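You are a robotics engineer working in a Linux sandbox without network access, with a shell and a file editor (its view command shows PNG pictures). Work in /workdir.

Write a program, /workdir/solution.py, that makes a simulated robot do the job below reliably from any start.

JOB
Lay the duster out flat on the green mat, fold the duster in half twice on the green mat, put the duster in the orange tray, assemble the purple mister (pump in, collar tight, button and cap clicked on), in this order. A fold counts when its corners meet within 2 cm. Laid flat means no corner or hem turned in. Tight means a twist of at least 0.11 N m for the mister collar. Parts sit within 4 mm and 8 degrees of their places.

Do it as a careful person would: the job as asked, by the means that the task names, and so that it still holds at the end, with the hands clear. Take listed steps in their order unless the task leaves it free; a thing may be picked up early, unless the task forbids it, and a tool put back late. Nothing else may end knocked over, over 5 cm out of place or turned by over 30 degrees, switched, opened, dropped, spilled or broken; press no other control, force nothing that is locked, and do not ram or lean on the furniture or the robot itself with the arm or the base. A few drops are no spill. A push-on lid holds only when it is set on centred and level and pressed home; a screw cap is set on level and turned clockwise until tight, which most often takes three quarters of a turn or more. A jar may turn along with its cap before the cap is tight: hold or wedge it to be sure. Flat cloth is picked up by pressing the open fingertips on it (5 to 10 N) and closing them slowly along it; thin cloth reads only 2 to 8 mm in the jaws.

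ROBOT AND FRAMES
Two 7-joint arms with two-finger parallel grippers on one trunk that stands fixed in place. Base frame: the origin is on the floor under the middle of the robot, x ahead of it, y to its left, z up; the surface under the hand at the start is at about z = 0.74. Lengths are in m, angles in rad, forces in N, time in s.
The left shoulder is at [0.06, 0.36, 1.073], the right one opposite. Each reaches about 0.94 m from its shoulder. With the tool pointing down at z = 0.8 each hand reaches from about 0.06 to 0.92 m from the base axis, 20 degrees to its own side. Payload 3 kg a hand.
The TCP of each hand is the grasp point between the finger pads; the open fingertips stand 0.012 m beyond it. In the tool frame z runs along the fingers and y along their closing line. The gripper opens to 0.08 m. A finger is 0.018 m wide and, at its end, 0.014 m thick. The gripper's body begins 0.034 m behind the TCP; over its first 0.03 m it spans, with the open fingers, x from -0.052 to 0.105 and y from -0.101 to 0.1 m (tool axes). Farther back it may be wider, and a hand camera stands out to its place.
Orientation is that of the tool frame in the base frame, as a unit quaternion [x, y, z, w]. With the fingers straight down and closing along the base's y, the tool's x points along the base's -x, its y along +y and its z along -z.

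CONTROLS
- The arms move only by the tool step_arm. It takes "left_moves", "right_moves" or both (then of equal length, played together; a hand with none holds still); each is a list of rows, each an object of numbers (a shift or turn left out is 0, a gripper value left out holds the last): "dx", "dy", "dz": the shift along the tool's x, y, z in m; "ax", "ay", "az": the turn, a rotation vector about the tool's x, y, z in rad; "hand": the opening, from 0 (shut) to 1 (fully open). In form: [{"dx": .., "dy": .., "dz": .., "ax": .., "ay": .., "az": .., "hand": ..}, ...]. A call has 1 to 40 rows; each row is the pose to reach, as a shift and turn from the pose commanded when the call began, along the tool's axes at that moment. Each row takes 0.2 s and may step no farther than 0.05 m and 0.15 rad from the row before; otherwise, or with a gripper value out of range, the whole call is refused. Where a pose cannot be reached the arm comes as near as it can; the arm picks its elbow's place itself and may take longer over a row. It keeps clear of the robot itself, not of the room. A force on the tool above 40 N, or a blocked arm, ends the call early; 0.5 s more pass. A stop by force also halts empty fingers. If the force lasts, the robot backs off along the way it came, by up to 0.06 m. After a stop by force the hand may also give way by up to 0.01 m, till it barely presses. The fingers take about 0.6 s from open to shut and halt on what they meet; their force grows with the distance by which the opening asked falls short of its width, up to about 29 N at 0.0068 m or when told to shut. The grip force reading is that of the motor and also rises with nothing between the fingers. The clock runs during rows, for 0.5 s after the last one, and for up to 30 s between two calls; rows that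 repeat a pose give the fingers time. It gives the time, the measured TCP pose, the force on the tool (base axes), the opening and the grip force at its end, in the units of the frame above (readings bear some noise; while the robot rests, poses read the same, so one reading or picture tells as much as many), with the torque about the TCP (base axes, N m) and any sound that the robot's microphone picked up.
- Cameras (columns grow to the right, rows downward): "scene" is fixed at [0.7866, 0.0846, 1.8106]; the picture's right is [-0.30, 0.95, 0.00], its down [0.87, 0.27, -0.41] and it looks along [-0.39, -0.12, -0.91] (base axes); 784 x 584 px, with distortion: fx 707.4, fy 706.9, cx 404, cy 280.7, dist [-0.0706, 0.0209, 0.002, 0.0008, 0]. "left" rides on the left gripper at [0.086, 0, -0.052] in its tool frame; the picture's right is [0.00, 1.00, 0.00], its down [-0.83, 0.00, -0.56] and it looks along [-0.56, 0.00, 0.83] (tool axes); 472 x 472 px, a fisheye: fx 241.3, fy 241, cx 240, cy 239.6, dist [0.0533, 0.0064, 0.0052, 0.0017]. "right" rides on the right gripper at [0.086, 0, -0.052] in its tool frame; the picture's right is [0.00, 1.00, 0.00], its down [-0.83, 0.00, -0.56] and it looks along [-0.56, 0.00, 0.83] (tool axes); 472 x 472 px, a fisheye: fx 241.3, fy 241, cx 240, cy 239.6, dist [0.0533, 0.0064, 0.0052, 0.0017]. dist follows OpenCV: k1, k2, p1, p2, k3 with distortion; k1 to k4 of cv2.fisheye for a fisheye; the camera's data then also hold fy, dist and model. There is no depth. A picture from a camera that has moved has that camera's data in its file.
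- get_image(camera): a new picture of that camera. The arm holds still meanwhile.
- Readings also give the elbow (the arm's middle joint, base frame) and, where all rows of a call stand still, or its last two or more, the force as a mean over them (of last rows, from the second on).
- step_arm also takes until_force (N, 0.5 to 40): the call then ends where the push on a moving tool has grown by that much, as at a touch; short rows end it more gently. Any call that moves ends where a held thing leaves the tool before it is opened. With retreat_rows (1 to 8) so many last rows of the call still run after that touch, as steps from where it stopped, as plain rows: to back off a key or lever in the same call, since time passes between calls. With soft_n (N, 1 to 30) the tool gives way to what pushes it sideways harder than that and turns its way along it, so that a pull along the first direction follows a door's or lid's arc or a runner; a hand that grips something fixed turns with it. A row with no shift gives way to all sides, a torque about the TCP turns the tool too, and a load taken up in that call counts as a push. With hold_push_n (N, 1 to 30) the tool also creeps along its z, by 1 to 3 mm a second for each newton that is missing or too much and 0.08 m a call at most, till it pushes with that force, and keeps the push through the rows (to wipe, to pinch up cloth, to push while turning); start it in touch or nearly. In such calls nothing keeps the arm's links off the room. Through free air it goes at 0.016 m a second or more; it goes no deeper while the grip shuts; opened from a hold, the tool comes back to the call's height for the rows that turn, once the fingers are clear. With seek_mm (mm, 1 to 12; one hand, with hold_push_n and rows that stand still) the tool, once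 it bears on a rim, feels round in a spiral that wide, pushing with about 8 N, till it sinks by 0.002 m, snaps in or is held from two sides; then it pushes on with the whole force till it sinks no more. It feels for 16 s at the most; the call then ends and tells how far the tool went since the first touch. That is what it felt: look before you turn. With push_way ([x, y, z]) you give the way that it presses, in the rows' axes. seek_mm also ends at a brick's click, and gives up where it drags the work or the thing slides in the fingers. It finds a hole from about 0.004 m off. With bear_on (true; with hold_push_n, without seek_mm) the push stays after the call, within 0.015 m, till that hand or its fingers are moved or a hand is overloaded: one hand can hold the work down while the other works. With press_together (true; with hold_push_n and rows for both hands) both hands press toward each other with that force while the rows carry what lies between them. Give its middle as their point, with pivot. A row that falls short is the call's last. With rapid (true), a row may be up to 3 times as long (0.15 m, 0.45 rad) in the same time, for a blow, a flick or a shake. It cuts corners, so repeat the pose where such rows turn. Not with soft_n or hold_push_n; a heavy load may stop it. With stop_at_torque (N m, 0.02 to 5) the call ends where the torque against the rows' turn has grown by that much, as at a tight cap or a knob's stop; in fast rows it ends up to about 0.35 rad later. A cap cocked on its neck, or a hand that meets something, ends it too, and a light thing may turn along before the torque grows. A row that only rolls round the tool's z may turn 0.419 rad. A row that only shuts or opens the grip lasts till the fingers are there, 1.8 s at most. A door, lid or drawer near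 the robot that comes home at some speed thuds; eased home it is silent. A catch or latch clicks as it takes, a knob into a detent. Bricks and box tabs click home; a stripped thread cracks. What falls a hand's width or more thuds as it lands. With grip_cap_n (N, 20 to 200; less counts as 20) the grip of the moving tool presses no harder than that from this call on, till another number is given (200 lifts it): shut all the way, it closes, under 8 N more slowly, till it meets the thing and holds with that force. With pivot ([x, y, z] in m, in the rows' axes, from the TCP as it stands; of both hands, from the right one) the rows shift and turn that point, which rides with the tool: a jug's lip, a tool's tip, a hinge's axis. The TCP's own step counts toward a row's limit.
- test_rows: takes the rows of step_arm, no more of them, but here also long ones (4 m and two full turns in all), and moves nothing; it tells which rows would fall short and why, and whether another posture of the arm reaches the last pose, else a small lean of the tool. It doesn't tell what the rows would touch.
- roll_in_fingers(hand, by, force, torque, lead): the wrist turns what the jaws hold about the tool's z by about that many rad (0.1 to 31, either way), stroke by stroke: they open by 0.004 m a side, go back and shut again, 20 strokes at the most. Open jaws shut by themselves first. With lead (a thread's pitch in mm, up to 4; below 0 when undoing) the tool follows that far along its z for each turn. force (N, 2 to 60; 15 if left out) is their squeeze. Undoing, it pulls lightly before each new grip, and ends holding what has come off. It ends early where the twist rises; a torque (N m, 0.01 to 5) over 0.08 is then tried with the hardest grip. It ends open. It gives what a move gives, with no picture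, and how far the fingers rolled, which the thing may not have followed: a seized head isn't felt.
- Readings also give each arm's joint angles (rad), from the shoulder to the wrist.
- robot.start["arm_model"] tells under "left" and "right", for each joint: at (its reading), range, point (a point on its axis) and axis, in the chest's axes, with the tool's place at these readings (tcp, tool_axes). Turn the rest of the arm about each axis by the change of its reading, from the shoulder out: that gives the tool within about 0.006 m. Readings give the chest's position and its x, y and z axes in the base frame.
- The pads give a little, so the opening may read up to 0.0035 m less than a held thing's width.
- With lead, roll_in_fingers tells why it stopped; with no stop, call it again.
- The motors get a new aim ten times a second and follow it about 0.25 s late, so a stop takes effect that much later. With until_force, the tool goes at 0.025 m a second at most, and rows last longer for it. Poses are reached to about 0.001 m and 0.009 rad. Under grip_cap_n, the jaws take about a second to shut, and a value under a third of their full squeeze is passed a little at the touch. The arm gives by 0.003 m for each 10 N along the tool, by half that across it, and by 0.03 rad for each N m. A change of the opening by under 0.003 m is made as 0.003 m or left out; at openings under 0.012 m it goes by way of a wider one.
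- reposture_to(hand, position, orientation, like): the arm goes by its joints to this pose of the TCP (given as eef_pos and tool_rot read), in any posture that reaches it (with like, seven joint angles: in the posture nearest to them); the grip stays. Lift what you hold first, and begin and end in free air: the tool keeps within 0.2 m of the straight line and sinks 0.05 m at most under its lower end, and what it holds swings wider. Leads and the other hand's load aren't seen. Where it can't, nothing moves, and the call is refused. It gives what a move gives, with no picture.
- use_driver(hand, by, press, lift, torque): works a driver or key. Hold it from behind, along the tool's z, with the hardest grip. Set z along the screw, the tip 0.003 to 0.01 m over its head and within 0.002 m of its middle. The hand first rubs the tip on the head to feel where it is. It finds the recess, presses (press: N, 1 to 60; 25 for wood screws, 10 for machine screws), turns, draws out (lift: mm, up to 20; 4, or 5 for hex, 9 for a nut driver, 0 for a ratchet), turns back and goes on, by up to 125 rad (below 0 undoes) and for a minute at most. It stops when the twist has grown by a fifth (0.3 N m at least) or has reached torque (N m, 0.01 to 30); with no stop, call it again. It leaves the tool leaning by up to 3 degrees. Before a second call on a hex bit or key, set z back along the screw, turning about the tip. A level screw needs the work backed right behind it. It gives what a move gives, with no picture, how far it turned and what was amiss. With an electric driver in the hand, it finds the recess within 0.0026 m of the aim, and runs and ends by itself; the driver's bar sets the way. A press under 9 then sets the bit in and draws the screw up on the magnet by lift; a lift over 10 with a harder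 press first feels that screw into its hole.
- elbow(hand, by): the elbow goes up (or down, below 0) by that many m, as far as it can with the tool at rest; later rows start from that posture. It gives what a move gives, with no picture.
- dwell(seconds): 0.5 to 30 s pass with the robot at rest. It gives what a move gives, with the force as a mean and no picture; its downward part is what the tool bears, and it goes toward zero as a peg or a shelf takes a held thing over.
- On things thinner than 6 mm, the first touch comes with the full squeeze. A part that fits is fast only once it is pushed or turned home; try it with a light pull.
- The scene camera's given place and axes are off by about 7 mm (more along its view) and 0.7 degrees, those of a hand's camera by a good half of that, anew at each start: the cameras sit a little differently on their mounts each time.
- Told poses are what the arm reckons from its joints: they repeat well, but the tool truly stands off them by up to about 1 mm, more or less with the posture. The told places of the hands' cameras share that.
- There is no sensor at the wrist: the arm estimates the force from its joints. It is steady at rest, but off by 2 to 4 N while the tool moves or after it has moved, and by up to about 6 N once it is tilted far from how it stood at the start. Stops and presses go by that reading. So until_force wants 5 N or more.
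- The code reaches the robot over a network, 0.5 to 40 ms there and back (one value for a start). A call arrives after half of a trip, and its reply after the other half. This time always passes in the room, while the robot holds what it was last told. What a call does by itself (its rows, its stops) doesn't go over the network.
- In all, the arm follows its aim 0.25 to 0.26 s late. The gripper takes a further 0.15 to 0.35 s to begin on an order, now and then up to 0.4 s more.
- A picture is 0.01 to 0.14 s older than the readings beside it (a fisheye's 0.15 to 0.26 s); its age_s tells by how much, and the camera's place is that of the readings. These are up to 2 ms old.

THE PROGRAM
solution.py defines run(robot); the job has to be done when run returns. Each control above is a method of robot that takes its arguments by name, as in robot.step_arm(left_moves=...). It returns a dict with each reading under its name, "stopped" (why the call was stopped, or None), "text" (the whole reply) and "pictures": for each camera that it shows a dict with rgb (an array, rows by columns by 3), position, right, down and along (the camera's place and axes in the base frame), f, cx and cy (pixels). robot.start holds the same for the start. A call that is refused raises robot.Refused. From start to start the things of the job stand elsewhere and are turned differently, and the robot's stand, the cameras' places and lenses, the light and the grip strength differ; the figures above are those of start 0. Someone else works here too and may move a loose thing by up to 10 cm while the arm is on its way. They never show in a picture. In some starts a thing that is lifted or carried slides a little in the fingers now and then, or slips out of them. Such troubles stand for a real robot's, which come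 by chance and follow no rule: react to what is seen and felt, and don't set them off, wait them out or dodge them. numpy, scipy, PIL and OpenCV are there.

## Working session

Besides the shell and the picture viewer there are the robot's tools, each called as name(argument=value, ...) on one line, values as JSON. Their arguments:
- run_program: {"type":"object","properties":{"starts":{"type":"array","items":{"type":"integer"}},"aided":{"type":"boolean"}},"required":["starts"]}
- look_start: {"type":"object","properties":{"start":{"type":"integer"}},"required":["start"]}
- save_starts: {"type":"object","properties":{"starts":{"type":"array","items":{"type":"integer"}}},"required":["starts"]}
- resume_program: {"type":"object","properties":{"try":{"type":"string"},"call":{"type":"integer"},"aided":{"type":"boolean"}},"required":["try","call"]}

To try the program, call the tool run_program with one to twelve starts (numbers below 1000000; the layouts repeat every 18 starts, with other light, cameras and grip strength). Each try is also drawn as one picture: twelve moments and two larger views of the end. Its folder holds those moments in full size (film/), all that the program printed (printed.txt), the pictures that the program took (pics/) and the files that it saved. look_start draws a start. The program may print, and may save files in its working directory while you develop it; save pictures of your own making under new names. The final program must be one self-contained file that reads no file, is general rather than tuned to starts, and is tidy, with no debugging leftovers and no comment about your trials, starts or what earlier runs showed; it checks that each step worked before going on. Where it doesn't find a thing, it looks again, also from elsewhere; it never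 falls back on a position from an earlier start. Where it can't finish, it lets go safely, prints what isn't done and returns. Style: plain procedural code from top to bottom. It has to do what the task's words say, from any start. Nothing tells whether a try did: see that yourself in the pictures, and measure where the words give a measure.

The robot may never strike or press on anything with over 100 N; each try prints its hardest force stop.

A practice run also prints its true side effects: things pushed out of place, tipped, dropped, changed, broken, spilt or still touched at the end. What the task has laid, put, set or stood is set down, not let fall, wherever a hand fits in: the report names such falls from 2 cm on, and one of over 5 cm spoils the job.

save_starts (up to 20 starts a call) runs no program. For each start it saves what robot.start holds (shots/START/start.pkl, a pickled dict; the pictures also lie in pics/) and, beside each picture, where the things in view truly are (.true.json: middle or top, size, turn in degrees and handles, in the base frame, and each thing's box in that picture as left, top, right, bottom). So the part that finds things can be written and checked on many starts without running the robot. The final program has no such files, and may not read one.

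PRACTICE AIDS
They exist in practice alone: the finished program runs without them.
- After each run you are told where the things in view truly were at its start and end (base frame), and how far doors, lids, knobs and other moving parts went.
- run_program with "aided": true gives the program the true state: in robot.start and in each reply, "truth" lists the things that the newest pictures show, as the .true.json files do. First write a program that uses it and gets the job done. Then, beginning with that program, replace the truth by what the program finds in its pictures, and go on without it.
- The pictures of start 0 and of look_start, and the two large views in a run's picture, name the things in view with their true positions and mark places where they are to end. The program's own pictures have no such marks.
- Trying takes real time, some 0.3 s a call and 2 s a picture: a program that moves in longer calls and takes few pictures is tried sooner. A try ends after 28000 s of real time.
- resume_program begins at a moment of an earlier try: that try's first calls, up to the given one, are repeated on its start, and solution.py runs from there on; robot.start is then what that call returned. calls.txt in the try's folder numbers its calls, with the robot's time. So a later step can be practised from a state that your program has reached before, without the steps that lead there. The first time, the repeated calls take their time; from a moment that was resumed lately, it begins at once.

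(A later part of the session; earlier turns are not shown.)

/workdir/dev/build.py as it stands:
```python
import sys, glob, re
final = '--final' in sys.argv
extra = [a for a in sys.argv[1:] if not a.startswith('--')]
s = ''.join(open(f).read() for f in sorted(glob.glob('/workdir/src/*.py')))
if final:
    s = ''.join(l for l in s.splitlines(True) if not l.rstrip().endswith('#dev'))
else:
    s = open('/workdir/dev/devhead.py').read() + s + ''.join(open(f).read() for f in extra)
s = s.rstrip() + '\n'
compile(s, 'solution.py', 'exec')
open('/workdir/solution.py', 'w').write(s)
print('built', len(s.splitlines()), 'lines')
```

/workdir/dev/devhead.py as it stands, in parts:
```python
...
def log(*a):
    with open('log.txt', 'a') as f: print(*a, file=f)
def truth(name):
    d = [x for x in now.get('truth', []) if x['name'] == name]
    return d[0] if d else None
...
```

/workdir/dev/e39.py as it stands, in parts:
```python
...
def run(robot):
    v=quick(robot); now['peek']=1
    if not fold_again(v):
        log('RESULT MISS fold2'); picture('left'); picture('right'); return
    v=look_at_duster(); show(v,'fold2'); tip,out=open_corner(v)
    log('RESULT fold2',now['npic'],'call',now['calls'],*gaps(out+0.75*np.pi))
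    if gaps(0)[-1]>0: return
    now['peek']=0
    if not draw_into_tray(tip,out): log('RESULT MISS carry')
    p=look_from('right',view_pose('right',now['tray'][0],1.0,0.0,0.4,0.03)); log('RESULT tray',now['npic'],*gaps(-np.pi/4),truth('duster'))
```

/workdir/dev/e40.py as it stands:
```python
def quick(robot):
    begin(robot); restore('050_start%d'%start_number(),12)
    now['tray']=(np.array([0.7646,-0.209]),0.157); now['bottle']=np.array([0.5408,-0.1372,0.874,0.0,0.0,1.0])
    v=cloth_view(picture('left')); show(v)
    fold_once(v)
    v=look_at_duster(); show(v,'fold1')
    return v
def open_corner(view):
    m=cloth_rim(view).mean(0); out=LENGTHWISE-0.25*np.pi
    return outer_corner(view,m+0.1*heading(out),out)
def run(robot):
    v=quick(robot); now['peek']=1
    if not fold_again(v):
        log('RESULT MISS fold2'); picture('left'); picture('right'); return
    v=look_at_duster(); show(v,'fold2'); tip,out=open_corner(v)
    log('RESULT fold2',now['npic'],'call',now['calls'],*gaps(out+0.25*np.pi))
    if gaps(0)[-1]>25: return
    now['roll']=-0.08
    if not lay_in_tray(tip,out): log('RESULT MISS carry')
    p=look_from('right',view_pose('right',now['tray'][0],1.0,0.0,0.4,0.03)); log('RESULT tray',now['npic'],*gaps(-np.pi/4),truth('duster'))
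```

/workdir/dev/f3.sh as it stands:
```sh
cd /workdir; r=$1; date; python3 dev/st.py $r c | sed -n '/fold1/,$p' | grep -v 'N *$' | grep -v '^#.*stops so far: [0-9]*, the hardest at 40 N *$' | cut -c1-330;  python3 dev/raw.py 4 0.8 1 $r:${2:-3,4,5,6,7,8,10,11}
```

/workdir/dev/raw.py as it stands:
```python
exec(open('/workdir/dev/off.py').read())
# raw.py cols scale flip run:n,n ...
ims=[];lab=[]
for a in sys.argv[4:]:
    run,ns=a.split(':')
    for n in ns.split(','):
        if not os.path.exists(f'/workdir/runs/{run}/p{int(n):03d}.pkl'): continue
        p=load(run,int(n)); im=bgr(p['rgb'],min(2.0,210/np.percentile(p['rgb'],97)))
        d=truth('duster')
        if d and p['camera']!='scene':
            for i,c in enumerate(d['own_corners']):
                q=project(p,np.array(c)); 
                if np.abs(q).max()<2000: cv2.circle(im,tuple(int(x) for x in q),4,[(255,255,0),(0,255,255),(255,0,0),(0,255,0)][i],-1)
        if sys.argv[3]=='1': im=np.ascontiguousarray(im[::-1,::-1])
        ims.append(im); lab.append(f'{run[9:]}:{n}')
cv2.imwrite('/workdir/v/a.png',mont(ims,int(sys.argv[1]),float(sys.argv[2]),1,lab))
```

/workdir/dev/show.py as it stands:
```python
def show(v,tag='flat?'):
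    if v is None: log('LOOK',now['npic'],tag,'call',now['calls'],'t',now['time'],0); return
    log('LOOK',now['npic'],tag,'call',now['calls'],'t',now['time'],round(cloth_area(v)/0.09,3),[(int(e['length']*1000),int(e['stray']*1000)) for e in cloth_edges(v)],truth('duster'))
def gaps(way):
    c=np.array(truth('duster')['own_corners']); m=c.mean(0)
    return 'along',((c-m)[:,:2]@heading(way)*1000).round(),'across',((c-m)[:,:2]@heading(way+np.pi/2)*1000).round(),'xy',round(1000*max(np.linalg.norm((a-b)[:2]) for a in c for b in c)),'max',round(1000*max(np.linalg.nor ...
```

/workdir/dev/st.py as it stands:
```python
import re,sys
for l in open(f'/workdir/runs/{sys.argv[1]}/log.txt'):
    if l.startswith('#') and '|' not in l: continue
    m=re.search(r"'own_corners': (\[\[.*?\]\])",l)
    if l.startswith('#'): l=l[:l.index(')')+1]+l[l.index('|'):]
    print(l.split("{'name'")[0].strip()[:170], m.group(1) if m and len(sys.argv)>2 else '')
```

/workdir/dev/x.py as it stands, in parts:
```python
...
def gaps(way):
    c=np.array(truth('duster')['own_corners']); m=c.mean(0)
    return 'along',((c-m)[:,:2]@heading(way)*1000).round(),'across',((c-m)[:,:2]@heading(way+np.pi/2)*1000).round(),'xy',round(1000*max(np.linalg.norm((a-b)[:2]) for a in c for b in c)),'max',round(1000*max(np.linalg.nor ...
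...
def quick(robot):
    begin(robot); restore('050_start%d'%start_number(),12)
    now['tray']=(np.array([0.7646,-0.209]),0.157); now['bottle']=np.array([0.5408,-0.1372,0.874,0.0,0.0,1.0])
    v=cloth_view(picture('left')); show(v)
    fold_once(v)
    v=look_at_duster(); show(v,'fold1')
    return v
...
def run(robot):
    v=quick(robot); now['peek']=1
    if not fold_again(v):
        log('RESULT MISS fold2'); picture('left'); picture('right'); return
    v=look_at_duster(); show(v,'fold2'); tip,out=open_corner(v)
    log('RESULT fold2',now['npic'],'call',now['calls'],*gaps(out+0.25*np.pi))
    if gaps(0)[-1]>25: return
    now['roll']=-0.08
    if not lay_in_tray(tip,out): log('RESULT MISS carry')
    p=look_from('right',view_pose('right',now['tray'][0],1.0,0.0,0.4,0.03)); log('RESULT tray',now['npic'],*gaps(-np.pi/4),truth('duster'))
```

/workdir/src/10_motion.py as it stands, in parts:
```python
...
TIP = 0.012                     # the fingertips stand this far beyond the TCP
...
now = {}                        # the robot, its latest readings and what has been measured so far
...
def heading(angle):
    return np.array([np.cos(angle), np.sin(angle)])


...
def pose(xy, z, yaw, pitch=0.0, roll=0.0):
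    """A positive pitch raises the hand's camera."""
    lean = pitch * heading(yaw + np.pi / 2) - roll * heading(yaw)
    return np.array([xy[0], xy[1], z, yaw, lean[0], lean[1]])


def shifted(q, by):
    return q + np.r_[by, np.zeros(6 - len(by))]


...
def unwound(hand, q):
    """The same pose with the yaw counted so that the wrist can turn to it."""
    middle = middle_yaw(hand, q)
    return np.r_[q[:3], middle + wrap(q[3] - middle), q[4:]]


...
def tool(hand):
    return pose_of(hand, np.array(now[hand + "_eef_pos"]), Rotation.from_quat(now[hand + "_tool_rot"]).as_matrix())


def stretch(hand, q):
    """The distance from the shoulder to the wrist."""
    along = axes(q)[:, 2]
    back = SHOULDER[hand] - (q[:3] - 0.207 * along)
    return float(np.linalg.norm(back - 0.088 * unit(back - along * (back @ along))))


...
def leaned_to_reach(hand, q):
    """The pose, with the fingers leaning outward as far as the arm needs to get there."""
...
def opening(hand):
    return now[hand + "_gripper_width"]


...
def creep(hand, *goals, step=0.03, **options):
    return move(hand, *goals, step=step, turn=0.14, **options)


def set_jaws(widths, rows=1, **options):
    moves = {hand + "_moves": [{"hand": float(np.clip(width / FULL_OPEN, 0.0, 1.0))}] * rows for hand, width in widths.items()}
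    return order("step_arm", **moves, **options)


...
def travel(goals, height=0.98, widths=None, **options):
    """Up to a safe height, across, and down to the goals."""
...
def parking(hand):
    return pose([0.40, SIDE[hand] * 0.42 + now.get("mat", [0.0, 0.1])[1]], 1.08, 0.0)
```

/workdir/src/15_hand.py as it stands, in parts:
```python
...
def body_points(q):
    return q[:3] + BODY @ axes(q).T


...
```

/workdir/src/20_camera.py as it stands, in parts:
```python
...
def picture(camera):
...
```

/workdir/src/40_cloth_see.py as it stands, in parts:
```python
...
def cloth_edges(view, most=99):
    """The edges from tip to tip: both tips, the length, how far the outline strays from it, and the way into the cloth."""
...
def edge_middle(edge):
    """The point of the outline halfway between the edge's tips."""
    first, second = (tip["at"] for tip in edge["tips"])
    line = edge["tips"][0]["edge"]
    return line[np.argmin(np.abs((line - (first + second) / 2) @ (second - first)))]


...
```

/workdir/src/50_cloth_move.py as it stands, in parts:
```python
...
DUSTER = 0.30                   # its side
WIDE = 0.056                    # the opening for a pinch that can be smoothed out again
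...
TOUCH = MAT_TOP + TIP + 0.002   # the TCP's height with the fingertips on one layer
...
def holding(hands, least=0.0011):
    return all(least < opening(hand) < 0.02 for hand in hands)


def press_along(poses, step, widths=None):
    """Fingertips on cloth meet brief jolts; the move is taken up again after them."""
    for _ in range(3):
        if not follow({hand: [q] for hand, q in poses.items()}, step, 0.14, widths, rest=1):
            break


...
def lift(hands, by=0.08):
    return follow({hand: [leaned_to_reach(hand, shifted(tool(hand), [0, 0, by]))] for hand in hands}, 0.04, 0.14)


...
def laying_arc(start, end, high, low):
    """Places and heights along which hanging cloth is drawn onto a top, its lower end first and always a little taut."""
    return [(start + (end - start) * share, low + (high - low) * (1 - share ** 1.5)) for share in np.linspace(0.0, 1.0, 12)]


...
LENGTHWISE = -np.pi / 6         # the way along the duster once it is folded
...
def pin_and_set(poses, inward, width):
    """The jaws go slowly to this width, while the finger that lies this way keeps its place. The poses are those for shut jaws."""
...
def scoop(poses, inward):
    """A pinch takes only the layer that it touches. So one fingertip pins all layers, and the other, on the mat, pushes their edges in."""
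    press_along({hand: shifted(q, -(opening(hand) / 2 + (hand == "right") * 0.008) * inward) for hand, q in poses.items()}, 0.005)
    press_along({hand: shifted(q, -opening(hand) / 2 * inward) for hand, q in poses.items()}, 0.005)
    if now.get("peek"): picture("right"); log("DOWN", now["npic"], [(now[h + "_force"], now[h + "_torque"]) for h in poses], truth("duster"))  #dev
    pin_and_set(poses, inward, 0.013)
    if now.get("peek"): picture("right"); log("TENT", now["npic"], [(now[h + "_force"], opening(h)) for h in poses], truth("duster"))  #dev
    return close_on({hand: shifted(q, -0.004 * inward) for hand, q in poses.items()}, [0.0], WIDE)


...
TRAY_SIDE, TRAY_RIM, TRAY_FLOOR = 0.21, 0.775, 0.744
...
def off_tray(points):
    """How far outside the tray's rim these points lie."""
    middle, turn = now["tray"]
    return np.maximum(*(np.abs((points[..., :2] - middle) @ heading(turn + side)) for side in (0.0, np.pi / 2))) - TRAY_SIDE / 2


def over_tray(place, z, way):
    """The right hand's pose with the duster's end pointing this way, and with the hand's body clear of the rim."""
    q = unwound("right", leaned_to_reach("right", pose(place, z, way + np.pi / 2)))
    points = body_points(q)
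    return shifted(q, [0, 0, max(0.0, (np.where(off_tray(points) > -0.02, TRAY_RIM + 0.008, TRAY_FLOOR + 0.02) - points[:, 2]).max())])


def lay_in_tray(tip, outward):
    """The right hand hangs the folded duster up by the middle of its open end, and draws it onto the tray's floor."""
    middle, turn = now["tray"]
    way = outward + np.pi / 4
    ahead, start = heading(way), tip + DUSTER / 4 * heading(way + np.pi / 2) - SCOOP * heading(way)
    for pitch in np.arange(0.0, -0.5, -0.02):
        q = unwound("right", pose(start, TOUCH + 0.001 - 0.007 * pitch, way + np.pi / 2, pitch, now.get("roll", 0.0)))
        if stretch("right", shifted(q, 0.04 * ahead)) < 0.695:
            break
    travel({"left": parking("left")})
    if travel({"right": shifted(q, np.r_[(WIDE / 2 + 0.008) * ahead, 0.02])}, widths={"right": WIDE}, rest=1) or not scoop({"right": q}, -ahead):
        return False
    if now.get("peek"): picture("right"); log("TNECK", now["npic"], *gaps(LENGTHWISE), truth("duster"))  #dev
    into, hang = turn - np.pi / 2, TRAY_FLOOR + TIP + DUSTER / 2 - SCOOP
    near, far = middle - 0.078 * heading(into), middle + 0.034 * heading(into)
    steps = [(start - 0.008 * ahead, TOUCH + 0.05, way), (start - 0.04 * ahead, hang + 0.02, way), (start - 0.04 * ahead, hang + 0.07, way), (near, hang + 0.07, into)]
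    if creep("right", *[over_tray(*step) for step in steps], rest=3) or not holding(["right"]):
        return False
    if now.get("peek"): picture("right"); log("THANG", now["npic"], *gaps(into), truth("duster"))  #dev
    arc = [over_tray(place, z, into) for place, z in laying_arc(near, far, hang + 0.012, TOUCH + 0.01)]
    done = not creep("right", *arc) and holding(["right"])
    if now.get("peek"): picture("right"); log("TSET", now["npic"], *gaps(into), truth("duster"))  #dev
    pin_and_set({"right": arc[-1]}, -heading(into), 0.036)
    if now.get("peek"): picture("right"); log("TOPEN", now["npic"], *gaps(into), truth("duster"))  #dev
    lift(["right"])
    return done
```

resume_program(try="050_start9", call=153, aided=true)

```text
start 9: the program ran to its end; ended at 333 s after 75 calls; force stops 0; side effects: none; picture: runs/086_start9/film.png
truly, at the start (base frame, m): duster middle [0.632, 0.084, 0.76], its own corners [[0.596, 0.028, 0.744], [0.551, 0.072, 0.774], [0.686, 0.109, 0.744], [0.741, 0.04, 0.744]], 24% lying open; green mat top [0.625, 0.118, 0.743], turned 90.0 degrees; duster tray top [0.766, -0.209, 0.744], turned -81.0 degrees; mister pump middle [0.559, -0.285, 0.817], turned -90.0 degrees; mister collar middle [0.422, -0.099, 0.752], turned 136.0 degrees; spray button middle [0.459, -0.221, 0.756], turned 178.0 degrees; mister cap middle [0.508, -0.305, 0.762], turned -110.0 degrees; salt pot middle [0.555, -0.375, 0.767], turned 90.0 degrees; turmeric pot middle [0.475, -0.375, 0.767], turned 90.0 degrees; coriander pot middle [0.635, -0.375, 0.767], turned 90.0 degrees; pepper pot middle [0.555, -0.457, 0.767], turned 90.0 degrees; cardamom pot middle [0.475, -0.457, 0.767], turned 90.0 degrees; mister bottle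 middle [0.54, -0.138, 0.81], turned -90.0 degrees; chilli pot middle [0.635, -0.457, 0.767], turned 90.0 degrees; mister board middle [0.525, -0.2, 0.786], turned -90.0 degrees; cumin pot middle [0.715, -0.375, 0.767], turned 90.0 degrees
truly, at the end (base frame, m): duster middle [0.767, -0.205, 0.752], its own corners [[0.745, -0.272, 0.745], [0.746, -0.268, 0.746], [0.711, -0.291, 0.75], [0.708, -0.288, 0.755]], 25% lying open; green mat top [0.625, 0.118, 0.743], turned 90.0 degrees; duster tray top [0.766, -0.209, 0.744], turned -81.0 degrees; mister pump middle [0.559, -0.285, 0.817], turned -90.0 degrees; mister collar middle [0.422, -0.099, 0.752], turned 136.0 degrees; spray button middle [0.459, -0.221, 0.756], turned 178.0 degrees; mister cap middle [0.508, -0.305, 0.762], turned -110.0 degrees; orange tray middle [0.766, -0.209, 0.757], turned -81.0 degrees; spice spoon middle [0.786, -0.38, 0.779], turned -90.0 degrees; cumin pot middle [0.715, -0.375, 0.767], turned 90.0 degrees; spoon rest middle [0.785, -0.415, 0.753], turned -90.0 degrees; coriander pot middle [0.635, -0.375, 0.767], turned 90.0 degrees; spice spoon middle [0.786, -0.45, 0.779], turned -90.0 degrees; mister bottle middle [0.54, -0.138, 0.81], turned -90.0 degrees; mister board middle [0.525, -0.2, 0.786], turned -90.0 degrees; salt pot middle [0.555, -0.375, 0.767], turned 90.0 degrees
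truly, parts that move: brown carton right wall turns from 90 (shut) to 0 (open) degrees: 2 at the start, 2 to 2 on the way, 2 at the end; brown carton right top flap turns from 90 (shut) to 0 (open) degrees: -0 at the start, -0 to -0 on the way, -0 at the end; brown carton right bottom flap turns from 90 (shut) to 0 (open) degrees: -0 at the start, -0 to -0 on the way, -0 at the end; brown carton back wall turns from 90 (shut) to 0 (open) degrees: 178 at the start, 178 to 178 on the way, 178 at the end; brown carton back bottom flap turns from 90 (shut) to 0 (open) degrees: 0 at the start, 0 to 0 on the way, 0 at the end; brown carton back top flap turns from 90 (shut) to 0 (open) degrees: 0 at the start, 0 to 0 on the way, 0 at the end; brown carton front bottom flap turns from 90 (shut) to 0 (open) degrees: 0 at the start, 0 to 0 on the way, 0 at the end; brown carton left bottom flap turns from 90 (shut) to 0 (open) degrees: 0 at the start, 0 to 0 on the way, 0 at the end
```

```bash
cd /workdir; bash dev/f3.sh 086_start9 11,13,14,16,17,18,19,20 | grep -v "^CORNER\|^LAID\|^NECK"
```

```text
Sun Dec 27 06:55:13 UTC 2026
LOOK 2 fold1 call 22 t 264.0 0.511 [(304, 4), (147, 4), (305, 1), (151, 1)] [[0.714, -0.04, 0.744], [0.712, -0.04, 0.744], [0.452, 0.102, 0.747], [0.452, 0.102, 0.744]]
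DOWN 3 [([-4.9, 1.5, 5.2], [-0.23, -0.04, -0.14]), ([0.7, 0.4, 6.1], [-0.06, 0.17, 0.23])] [[0.714, -0.04, 0.744], [0.712, -0.04, 0.744], [0.457, 0.097, 0.75], [0.452, 0.102, 0.744]]
TENT 4 [([-6.9, 1.8, 8.7], 0.0125), ([-6.4, 5.7, 13.1], 0.0122)] [[0.715, -0.039, 0.744], [0.71, -0.039, 0.744], [0.479, 0.087, 0.752], [0.479, 0.088, 0.745]]
PINCH 0.0 [('right', 0.7575, 0.007, 6.3), ('left', 0.7589, 0.0083, 11.3)] 
SET 10 [ 0.6758 -0.0072] along [ 26.  23. -24. -24.] across [ 1.  1. -3.  1.] xy 51 max 52 [[0.715, -0.039, 0.744], [0.712, -0.038, 0.746], [0.669, -0.018, 0.755], [0.671, -0.015, 0.749]]
OPEN 11 [-0.1, 0.7, -1.7] along [  9.   6.  -2. -12.] across [ 0. -0. -0.  1.] xy 21 max 31 [[0.715, -0.039, 0.744], [0.712, -0.038, 0.746], [0.705, -0.034, 0.762], [0.697, -0.028, 0.767]]
SWEPT 12 [-1.4, 2.0, 0.1] along [-3. -2.  2.  3.] across [ 1. -2. -0.  1.] xy 6 max 10 [[0.715, -0.039, 0.744], [0.714, -0.041, 0.745], [0.719, -0.042, 0.75], [0.72, -0.041, 0.752]]
LOOK 13 fold2 call 53 t 301.5 0.269 [(154, 2), (155, 2), (154, 3), (157, 2)] [[0.715, -0.039, 0.744], [0.714, -0.041, 0.745], [0.716, -0.04, 0.756], [0.714, -0.039, 0.76]]
RESULT fold2 13 call 53 along [-0. -0.  1. -1.] across [ 1. -1.  0.  0.] xy 2 max 16 
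DOWN 14 [([1.1, 0.0, -0.2], [-0.21, -0.12, -0.1])] [[0.715, -0.039, 0.744], [0.714, -0.041, 0.745], [0.716, -0.04, 0.756], [0.714, -0.039, 0.76]]
TENT 15 [([1.9, -0.3, 1.2], 0.0118)] [[0.72, -0.028, 0.744], [0.718, -0.031, 0.744], [0.715, -0.034, 0.762], [0.711, -0.034, 0.765]]
PINCH 0.0 [('right', 0.7592, 0.0045, 2.0)] 
TNECK 16 along [ 3.  4.  1. -8.] across [ 8.  2. -4. -6.] xy 18 max 36 [[0.721, -0.024, 0.744], [0.719, -0.029, 0.744], [0.713, -0.033, 0.767], [0.704, -0.03, 0.775]]
THANG 17 along [ 42.  41. -36. -47.] across [ -4.  -6. -13.  24.] xy 94 max 95 [[0.716, -0.181, 0.918], [0.714, -0.18, 0.915], [0.695, -0.105, 0.941], [0.73, -0.088, 0.907]]
TSET 18 along [ 22.  20.  -3. -39.] across [ 15.  19. -23. -11.] xy 67 max 70 [[0.745, -0.271, 0.745], [0.749, -0.269, 0.746], [0.704, -0.253, 0.79], [0.71, -0.215, 0.769]]
TOPEN 19 along [-5. -8.  8.  4.] across [ 18.  21. -18. -21.] xy 43 max 44 [[0.745, -0.272, 0.745], [0.747, -0.269, 0.746], [0.711, -0.291, 0.751], [0.708, -0.287, 0.756]]
RESULT tray 20 along [ 7.  5. -4. -8.] across [ 18.  21. -20. -20.] xy 43 max 44 [[0.745, -0.272, 0.745], [0.746, -0.268, 0.746], [0.711, -0.291, 0.75], [0.708, -0.288, 0.755]]
```

View /workdir/v/a.png

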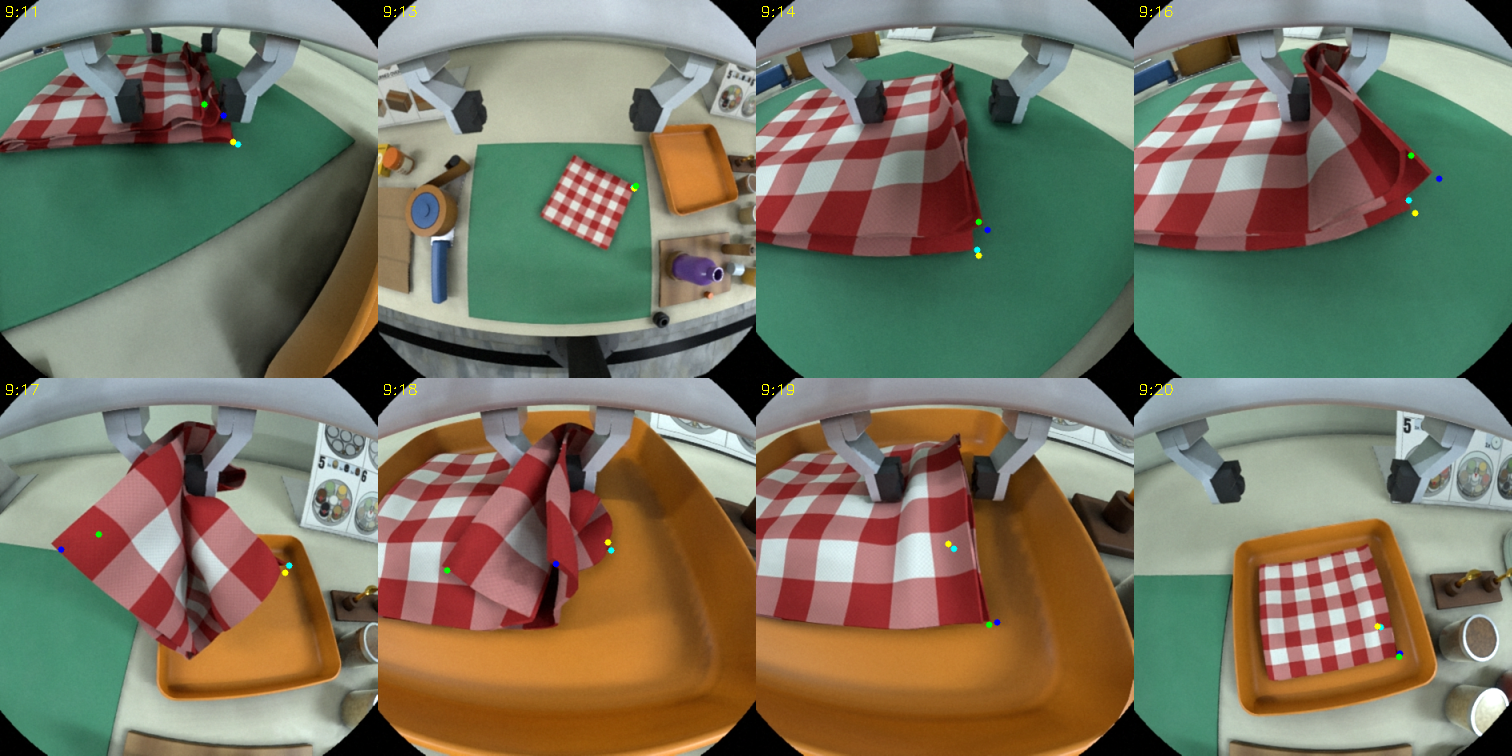

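```bash
cd /workdir; python3 - <<'E'
s=open('src/50_cloth_move.py').read()
s=s.replace("""    press_along({hand: shifted(q, -(opening(hand) / 2 + (hand == "right") * 0.008) * inward) for hand, q in poses.items()}, 0.005)
""","""    press_along({hand: np.r_[tool(hand)[:2], q[2:]] for hand, q in poses.items()}, 0.005)
""")
a=s.index("def over_tray(")
s=s[:a]+'''def over_tray(place, z, way):
    """The right hand's pose with the duster hanging this way from it, and with the hand's body clear of the rim."""
    q = unwound("right", leaned_to_reach("right", pose(place, z, way + np.pi / 2)))
    points = body_points(q)
    return shifted(q, [0, 0, max(0.0, (np.where(off_tray(points) > -0.02, TRAY_RIM + 0.008, TRAY_FLOOR + 0.02) - points[:, 2]).max())])


def lay_in_tray(view):
    """The right hand hangs the duster up by the middle of the second fold, and draws it onto the tray's floor."""
    middle, turn = now["tray"]
    edge = max(cloth_edges(view, 4), key=lambda edge: np.cos(edge["inward"] - LENGTHWISE))
    way, into = edge["inward"], turn - np.pi / 2
    ahead, start = heading(way), edge_middle(edge) + 0.034 * heading(way)
    for pitch in np.arange(0.0, -0.5, -0.02):
        q = unwound("right", pose(start, TOUCH + 0.001 - 0.007 * pitch, way + np.pi / 2, pitch, 0.08))
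        if stretch("right", q) < 0.695:
            break
    travel({"left": parking("left")})
    if travel({"right": shifted(q, np.r_[-WIDE / 2 * ahead, 0.02])}, widths={"right": WIDE}, rest=1) or not scoop({"right": q}, ahead):
        return False
    if now.get("peek"): picture("right"); log("TNECK", now["npic"], *gaps(LENGTHWISE), truth("duster"))  #dev
    hang, near, far = TRAY_FLOOR + TIP + DUSTER / 2 - 0.022, middle + 0.082 * heading(into), middle - 0.056 * heading(into)
    steps = [(start + 0.005 * ahead, TOUCH + 0.05, way), (start + 0.04 * ahead, hang + 0.02, way), (start + 0.04 * ahead, hang + 0.07, way), (near, hang + 0.07, into)]
    if creep("right", *[over_tray(*step) for step in steps], rest=3) or not holding(["right"]):
        return False
    if now.get("peek"): picture("right"); log("THANG", now["npic"], *gaps(into), truth("duster"))  #dev
    arc = [over_tray(place, z, into) for place, z in laying_arc(near, far, hang + 0.012, TOUCH + 0.01)]
    done = not creep("right", over_tray(near, hang + 0.012, into), *arc) and holding(["right"])
    if now.get("peek"): picture("right"); log("TSET", now["npic"], *gaps(into), truth("duster"))  #dev
    set_jaws({"right": 0.036})
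    if now.get("peek"): picture("right"); log("TOPEN", now["npic"], *gaps(into), truth("duster"))  #dev
    lift(["right"])
    return done
'''
open('src/50_cloth_move.py','w').write(s)
e=open('dev/e40.py').read().replace("lay_in_tray(tip,out)","lay_in_tray(v)")
open('dev/e40.py','w').write(e)
E
cat dev/show.py dev/mh.py dev/e40.py > dev/x.py; python3 dev/build.py dev/x.py
```

```text
built 1926 lines
```

resume_program(try="050_start9", call=153, aided=true)

```text
start 9: the program ran to its end; ended at 340 s after 75 calls; force stops 0; side effects: none; picture: runs/087_start9/film.png
truly, at the start (base frame, m): duster middle [0.632, 0.084, 0.76], its own corners [[0.596, 0.028, 0.744], [0.551, 0.072, 0.774], [0.686, 0.109, 0.744], [0.741, 0.04, 0.744]], 24% lying open; green mat top [0.625, 0.118, 0.743], turned 90.0 degrees; duster tray top [0.766, -0.209, 0.744], turned -81.0 degrees; mister pump middle [0.559, -0.285, 0.817], turned -90.0 degrees; mister collar middle [0.422, -0.099, 0.752], turned 136.0 degrees; spray button middle [0.459, -0.221, 0.756], turned 178.0 degrees; mister cap middle [0.508, -0.305, 0.762], turned -110.0 degrees; salt pot middle [0.555, -0.375, 0.767], turned 90.0 degrees; turmeric pot middle [0.475, -0.375, 0.767], turned 90.0 degrees; coriander pot middle [0.635, -0.375, 0.767], turned 90.0 degrees; pepper pot middle [0.555, -0.457, 0.767], turned 90.0 degrees; cardamom pot middle [0.475, -0.457, 0.767], turned 90.0 degrees; mister bottle middle [0.54, -0.138, 0.81], turned -90.0 degrees; chilli pot middle [0.635, -0.457, 0.767], turned 90.0 degrees; mister board middle [0.525, -0.2, 0.786], turned -90.0 degrees; cumin pot middle [0.715, -0.375, 0.767], turned 90.0 degrees
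truly, at the end (base frame, m): duster middle [0.788, -0.227, 0.76], its own corners [[0.723, -0.259, 0.745], [0.797, -0.196, 0.748], [0.799, -0.243, 0.745], [0.741, -0.291, 0.751]], 22% lying open; green mat top [0.625, 0.118, 0.743], turned 90.0 degrees; duster tray top [0.766, -0.209, 0.744], turned -81.0 degrees; mister pump middle [0.559, -0.285, 0.817], turned -90.0 degrees; mister collar middle [0.422, -0.099, 0.752], turned 136.0 degrees; spray button middle [0.459, -0.221, 0.756], turned 178.0 degrees; mister cap middle [0.508, -0.305, 0.762], turned -110.0 degrees; orange tray middle [0.766, -0.209, 0.757], turned -81.0 degrees; spice spoon middle [0.786, -0.38, 0.779], turned -90.0 degrees; cumin pot middle [0.715, -0.375, 0.767], turned 90.0 degrees; spoon rest middle [0.785, -0.415, 0.753], turned -90.0 degrees; coriander pot middle [0.635, -0.375, 0.767], turned 90.0 degrees; spice spoon middle [0.786, -0.45, 0.779], turned -90.0 degrees; mister bottle middle [0.54, -0.138, 0.81], turned -90.0 degrees; mister board middle [0.525, -0.2, 0.786], turned -90.0 degrees; salt pot middle [0.555, -0.375, 0.767], turned 90.0 degrees
truly, parts that move: brown carton right wall turns from 90 (shut) to 0 (open) degrees: 2 at the start, 2 to 2 on the way, 2 at the end; brown carton right top flap turns from 90 (shut) to 0 (open) degrees: -0 at the start, -0 to -0 on the way, -0 at the end; brown carton right bottom flap turns from 90 (shut) to 0 (open) degrees: -0 at the start, -0 to -0 on the way, -0 at the end; brown carton back wall turns from 90 (shut) to 0 (open) degrees: 178 at the start, 178 to 178 on the way, 178 at the end; brown carton back bottom flap turns from 90 (shut) to 0 (open) degrees: 0 at the start, 0 to 0 on the way, 0 at the end; brown carton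 back top flap turns from 90 (shut) to 0 (open) degrees: 0 at the start, 0 to 0 on the way, 0 at the end; brown carton front bottom flap turns from 90 (shut) to 0 (open) degrees: 0 at the start, 0 to 0 on the way, 0 at the end
```

```bash
cd /workdir; bash dev/f3.sh 087_start9 13,14,15,16,17,18,19,20 | grep -v "^CORNER\|^LAID\|^NECK\|^DOWN\|^TENT"
```

```text
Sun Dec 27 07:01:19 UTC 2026
LOOK 2 fold1 call 22 t 267.3 0.511 [(305, 4), (148, 5), (306, 1), (150, 1)] [[0.715, -0.041, 0.744], [0.713, -0.041, 0.745], [0.452, 0.101, 0.748], [0.453, 0.1, 0.744]]
PINCH 0.0 [('right', 0.7575, 0.0091, 10.0), ('left', 0.759, 0.0048, 8.2)] 
SET 10 [ 0.6762 -0.0075] along [ 26.  22. -24. -24.] across [-0. -0.  3. -2.] xy 51 max 57 [[0.715, -0.04, 0.744], [0.711, -0.038, 0.745], [0.672, -0.013, 0.77], [0.67, -0.018, 0.753]]
OPEN 11 [-0.6, 0.2, -2.2] along [ 10.   6.  -1. -15.] across [-0. -0.  2. -1.] xy 25 max 34 [[0.715, -0.04, 0.744], [0.711, -0.038, 0.746], [0.706, -0.033, 0.764], [0.693, -0.029, 0.768]]
SWEPT 12 [-1.1, 2.1, -0.2] along [-2. -4.  2.  4.] across [ 1. -1.  1. -1.] xy 8 max 12 [[0.715, -0.04, 0.744], [0.712, -0.041, 0.744], [0.718, -0.041, 0.746], [0.719, -0.044, 0.753]]
LOOK 13 fold2 call 53 t 310.0 0.271 [(154, 3), (156, 2), (154, 2), (158, 2)] [[0.715, -0.04, 0.744], [0.712, -0.041, 0.744], [0.718, -0.04, 0.75], [0.713, -0.041, 0.76]]
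RESULT fold2 13 call 53 along [ 0. -2.  3. -1.] across [ 1. -2.  2. -1.] xy 6 max 16 
PINCH 0.0 [('right', 0.7585, 0.009, -0.7)] 
TNECK 16 along [ 0. -2.  3. -2.] across [ 1. -2.  1. -1.] xy 6 max 16 [[0.715, -0.04, 0.744], [0.712, -0.041, 0.744], [0.718, -0.041, 0.749], [0.712, -0.04, 0.76]]
THANG 17 along [ 15. -56.  -9.  50.] across [-47.  47.  42. -42.] xy 138 max 153 [[0.715, -0.279, 0.802], [0.797, -0.195, 0.746], [0.799, -0.242, 0.746], [0.726, -0.313, 0.813]]
TSET 18 along [  6. -44.   2.  36.] across [-43.  40.  34. -31.] xy 107 max 107 [[0.723, -0.259, 0.745], [0.797, -0.196, 0.748], [0.799, -0.243, 0.745], [0.74, -0.286, 0.755]]
TOPEN 19 along [  5. -46.   1.  39.] across [-43.  40.  34. -31.] xy 110 max 110 [[0.723, -0.259, 0.745], [0.797, -0.196, 0.748], [0.799, -0.243, 0.745], [0.741, -0.291, 0.751]]
RESULT tray 20 along [-21. -14.  21.  14.] across [-38.  59.  27. -48.] xy 110 max 110 [[0.723, -0.259, 0.745], [0.797, -0.196, 0.748], [0.799, -0.243, 0.745], [0.741, -0.291, 0.751]]
```

View /workdir/v/a.png

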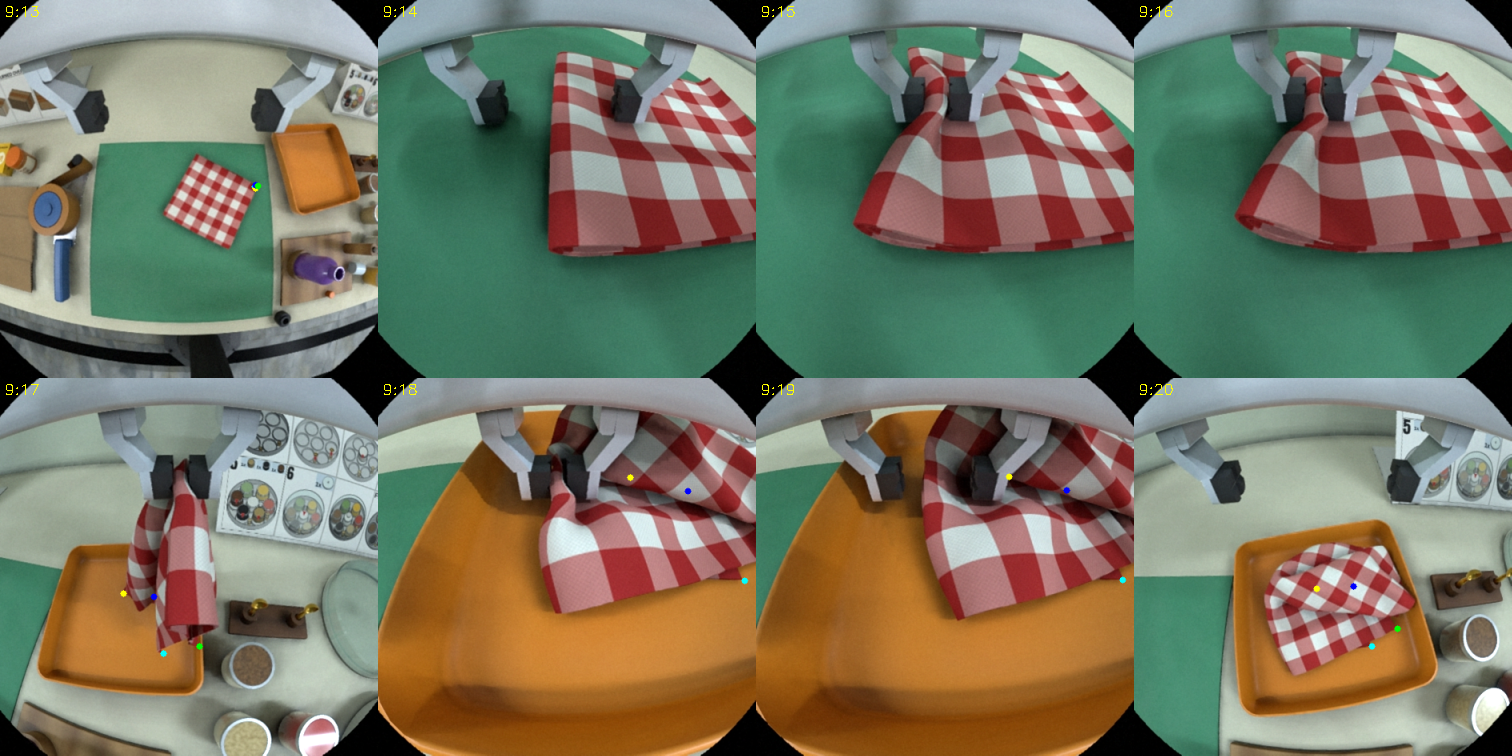

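```bash
cd /workdir; python3 - <<'E'
s=open('src/50_cloth_move.py').read()
a=s.index("def over_tray(")
s=s[:a]+'''def over_tray(place, z, way):
    """The right hand's pose with the jaws closing this way, and with the hand's body clear of the rim."""
    q = unwound("right", leaned_to_reach("right", pose(place, z, way + np.pi / 2)))
    points = body_points(q)
    return shifted(q, [0, 0, max(0.0, (np.where(off_tray(points) > -0.02, TRAY_RIM + 0.008, TRAY_FLOOR + 0.02) - points[:, 2]).max())])


def draw_into_tray(tip, outward):
    """Hung from one hand, the folded duster would collapse. So the right hand takes its four corners together,
    and draws it low over the tray's rim and on to the tray's far corner."""
    middle, turn = now["tray"]
    start = tip - 0.05 * heading(outward)
    for pitch in np.arange(0.0, -0.5, -0.02):
        q = unwound("right", pose(start, TOUCH - 0.0005 - 0.007 * pitch, outward + np.pi / 2, pitch, -0.06))
        if stretch("right", q) < 0.695:
            break
    travel({"left": parking("left")})
    if travel({"right": shifted(q, np.r_[(0.033 + 0.004) * heading(outward), 0.02])}, widths={"right": 0.066}, rest=1) or not scoop({"right": q}, -heading(outward)):
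        return False
    if now.get("peek"): picture("right"); log("TNECK", now["npic"], *gaps(outward), truth("duster"))  #dev
    path = [(start + 0.004 * heading(outward), TOUCH + 0.012, outward)]
    for x, y, z, way in ((-0.012, 0.125, 0.796, -1.45), (-0.008, 0.085, 0.796, -1.5), (-0.005, 0.045, 0.78, -1.45), (0.0, 0.0, 0.772, -1.2),
                         (0.014, -0.033, 0.772, -0.75), (0.046, -0.046, 0.772, -0.6), (0.046, -0.046, 0.765, -np.pi / 4)):
        path.append((middle + x * heading(turn) + y * heading(turn + np.pi / 2), z, turn + way))
    steps = [over_tray(*step) for step in path]
    while now.get("peek") and len(steps) > 2:  #dev
        stop = creep("right", *steps[:2], step=0.02); steps = steps[2:]; picture("right"); log("DRAWN", now["npic"], stop, opening("right"), *gaps(0), truth("duster"))  #dev
    done = not creep("right", *steps, step=0.02) and holding(["right"])
    pin_and_set({"right": steps[-1]}, -heading(turn - np.pi / 4), 0.036)
    if now.get("peek"): picture("right"); log("TOPEN", now["npic"], *gaps(0), truth("duster"))  #dev
    lift(["right"])
    return done
'''
open('src/50_cloth_move.py','w').write(s)
e=open('dev/e40.py').read().replace("lay_in_tray(v)","draw_into_tray(tip,out)")
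e=e.replace("v=quick(robot); now['peek']=1","v=quick(robot)").replace("    now['roll']=-0.08\n","    now['peek']=1\n")
open('dev/e40.py','w').write(e)
E
cat dev/show.py dev/mh.py dev/e40.py > dev/x.py; python3 dev/build.py dev/x.py
```

```text
built 1925 lines
```

resume_program(try="050_start9", call=153, aided=true)

```text
start 9: the program ran to its end; ended at 346 s after 70 calls; force stops 0; side effects: none; picture: runs/088_start9/film.png
truly, at the start (base frame, m): duster middle [0.632, 0.084, 0.76], its own corners [[0.596, 0.028, 0.744], [0.551, 0.072, 0.774], [0.686, 0.109, 0.744], [0.741, 0.04, 0.744]], 24% lying open; green mat top [0.625, 0.118, 0.743], turned 90.0 degrees; duster tray top [0.766, -0.209, 0.744], turned -81.0 degrees; mister pump middle [0.559, -0.285, 0.817], turned -90.0 degrees; mister collar middle [0.422, -0.099, 0.752], turned 136.0 degrees; spray button middle [0.459, -0.221, 0.756], turned 178.0 degrees; mister cap middle [0.508, -0.305, 0.762], turned -110.0 degrees; salt pot middle [0.555, -0.375, 0.767], turned 90.0 degrees; turmeric pot middle [0.475, -0.375, 0.767], turned 90.0 degrees; coriander pot middle [0.635, -0.375, 0.767], turned 90.0 degrees; pepper pot middle [0.555, -0.457, 0.767], turned 90.0 degrees; cardamom pot middle [0.475, -0.457, 0.767], turned 90.0 degrees; mister bottle middle [0.54, -0.138, 0.81], turned -90.0 degrees; chilli pot middle [0.635, -0.457, 0.767], turned 90.0 degrees; mister board middle [0.525, -0.2, 0.786], turned -90.0 degrees; cumin pot middle [0.715, -0.375, 0.767], turned 90.0 degrees
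truly, at the end (base frame, m): duster middle [0.762, -0.212, 0.749], its own corners [[0.832, -0.266, 0.748], [0.835, -0.255, 0.745], [0.844, -0.263, 0.751], [0.838, -0.265, 0.771]], 26% lying open; green mat top [0.625, 0.118, 0.743], turned 90.0 degrees; duster tray top [0.767, -0.212, 0.744], turned -81.0 degrees; mister pump middle [0.559, -0.285, 0.817], turned -90.0 degrees; mister collar middle [0.422, -0.099, 0.752], turned 136.0 degrees; spray button middle [0.459, -0.221, 0.756], turned 178.0 degrees; mister cap middle [0.508, -0.305, 0.762], turned -110.0 degrees; orange tray middle [0.767, -0.212, 0.757], turned -81.0 degrees; spice spoon middle [0.786, -0.38, 0.779], turned -90.0 degrees; cumin pot middle [0.715, -0.375, 0.767], turned 90.0 degrees; spoon rest middle [0.785, -0.415, 0.753], turned -90.0 degrees; coriander pot middle [0.635, -0.375, 0.767], turned 90.0 degrees; spice spoon middle [0.786, -0.45, 0.779], turned -90.0 degrees; mister bottle middle [0.54, -0.138, 0.81], turned -90.0 degrees; mister board middle [0.525, -0.2, 0.786], turned -90.0 degrees; salt pot middle [0.555, -0.375, 0.767], turned 90.0 degrees
truly, parts that move: brown carton right wall turns from 90 (shut) to 0 (open) degrees: 2 at the start, 2 to 2 on the way, 2 at the end; brown carton right top flap turns from 90 (shut) to 0 (open) degrees: -0 at the start, -0 to -0 on the way, -0 at the end; brown carton right bottom flap turns from 90 (shut) to 0 (open) degrees: -0 at the start, -0 to -0 on the way, -0 at the end; brown carton back wall turns from 90 (shut) to 0 (open) degrees: 178 at the start, 178 to 178 on the way, 178 at the end; brown carton back bottom flap turns from 90 (shut) to 0 (open) degrees: 0 at the start, 0 to 0 on the way, 0 at the end; brown carton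 back top flap turns from 90 (shut) to 0 (open) degrees: 0 at the start, 0 to 0 on the way, 0 at the end; brown carton front bottom flap turns from 90 (shut) to 0 (open) degrees: 0 at the start, 0 to 0 on the way, 0 at the end
```

```bash
cd /workdir; bash dev/f3.sh 088_start9 4,5,7,8,9,10,11,12 | grep -v "^CORNER\|^LAID\|^NECK"
```

```text
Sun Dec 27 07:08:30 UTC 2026
LOOK 2 fold1 call 22 t 264.2 0.515 [(307, 2), (147, 5), (307, 1), (150, 2)] [[0.71, -0.042, 0.744], [0.714, -0.04, 0.744], [0.453, 0.102, 0.748], [0.451, 0.104, 0.744]]
#30 t=280.6 (12s)| stopped in row 13 (right hand): the held thing left the tool; the commanded pose is now the measured one 
PINCH 0.0 [('right', 0.7577, 0.003, 4.9), ('left', 0.7592, 0.0034, 9.2)] 
LOOK 4 fold2 call 45 t 310.7 0.268 [(156, 2), (154, 1), (151, 7), (158, 2)] [[0.71, -0.042, 0.744], [0.721, -0.044, 0.744], [0.718, -0.047, 0.749], [0.712, -0.042, 0.762]]
RESULT fold2 4 call 45 along [-5.  5.  4. -4.] across [-1.  3. -2.  0.] xy 11 max 20 
DOWN 5 [([-1.4, -3.6, 3.7], [-0.34, -0.16, -0.21])] [[0.71, -0.042, 0.744], [0.721, -0.043, 0.744], [0.718, -0.047, 0.75], [0.711, -0.04, 0.761]]
TENT 6 [([-0.2, -3.0, 6.1], 0.0131)] [[0.703, -0.017, 0.75], [0.712, -0.015, 0.746], [0.711, -0.016, 0.754], [0.705, -0.005, 0.779]]
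PINCH 0.0 [('right', 0.7583, 0.0051, 5.9)] 
TNECK 7 along [ 1.  1.  1. -3.] across [-6.  4.  2.  0.] xy 10 max 33 [[0.701, -0.012, 0.75], [0.711, -0.009, 0.747], [0.709, -0.01, 0.754], [0.706, -0.006, 0.779]]
DRAWN 8 None 0.0046 along [-6.  4.  2.  0.] across [-3. -0. -0.  4.] xy 10 max 32 [[0.727, -0.093, 0.784], [0.737, -0.09, 0.78], [0.735, -0.09, 0.788], [0.733, -0.086, 0.812]]
DRAWN 9 None 0.0046 along [-6.  4.  2. -1.] across [-3.  0. -1.  4.] xy 10 max 34 [[0.748, -0.169, 0.774], [0.758, -0.166, 0.769], [0.756, -0.167, 0.777], [0.753, -0.162, 0.802]]
DRAWN 10 None 0.0046 along [-3.  3.  2. -4.] across [-6.  2.  1.  2.] xy 10 max 33 [[0.781, -0.246, 0.764], [0.787, -0.238, 0.76], [0.786, -0.239, 0.768], [0.78, -0.238, 0.792]]
TOPEN 11 along [-5. -2.  7.  1.] across [-4.  7. -1. -3.] xy 12 max 28 [[0.832, -0.266, 0.748], [0.835, -0.255, 0.745], [0.844, -0.263, 0.751], [0.838, -0.265, 0.771]]
RESULT tray 12 along [-1. -7.  5.  2.] across [-6.  4.  4. -1.] xy 12 max 28 [[0.832, -0.266, 0.748], [0.835, -0.255, 0.745], [0.844, -0.263, 0.751], [0.838, -0.265, 0.771]]
```

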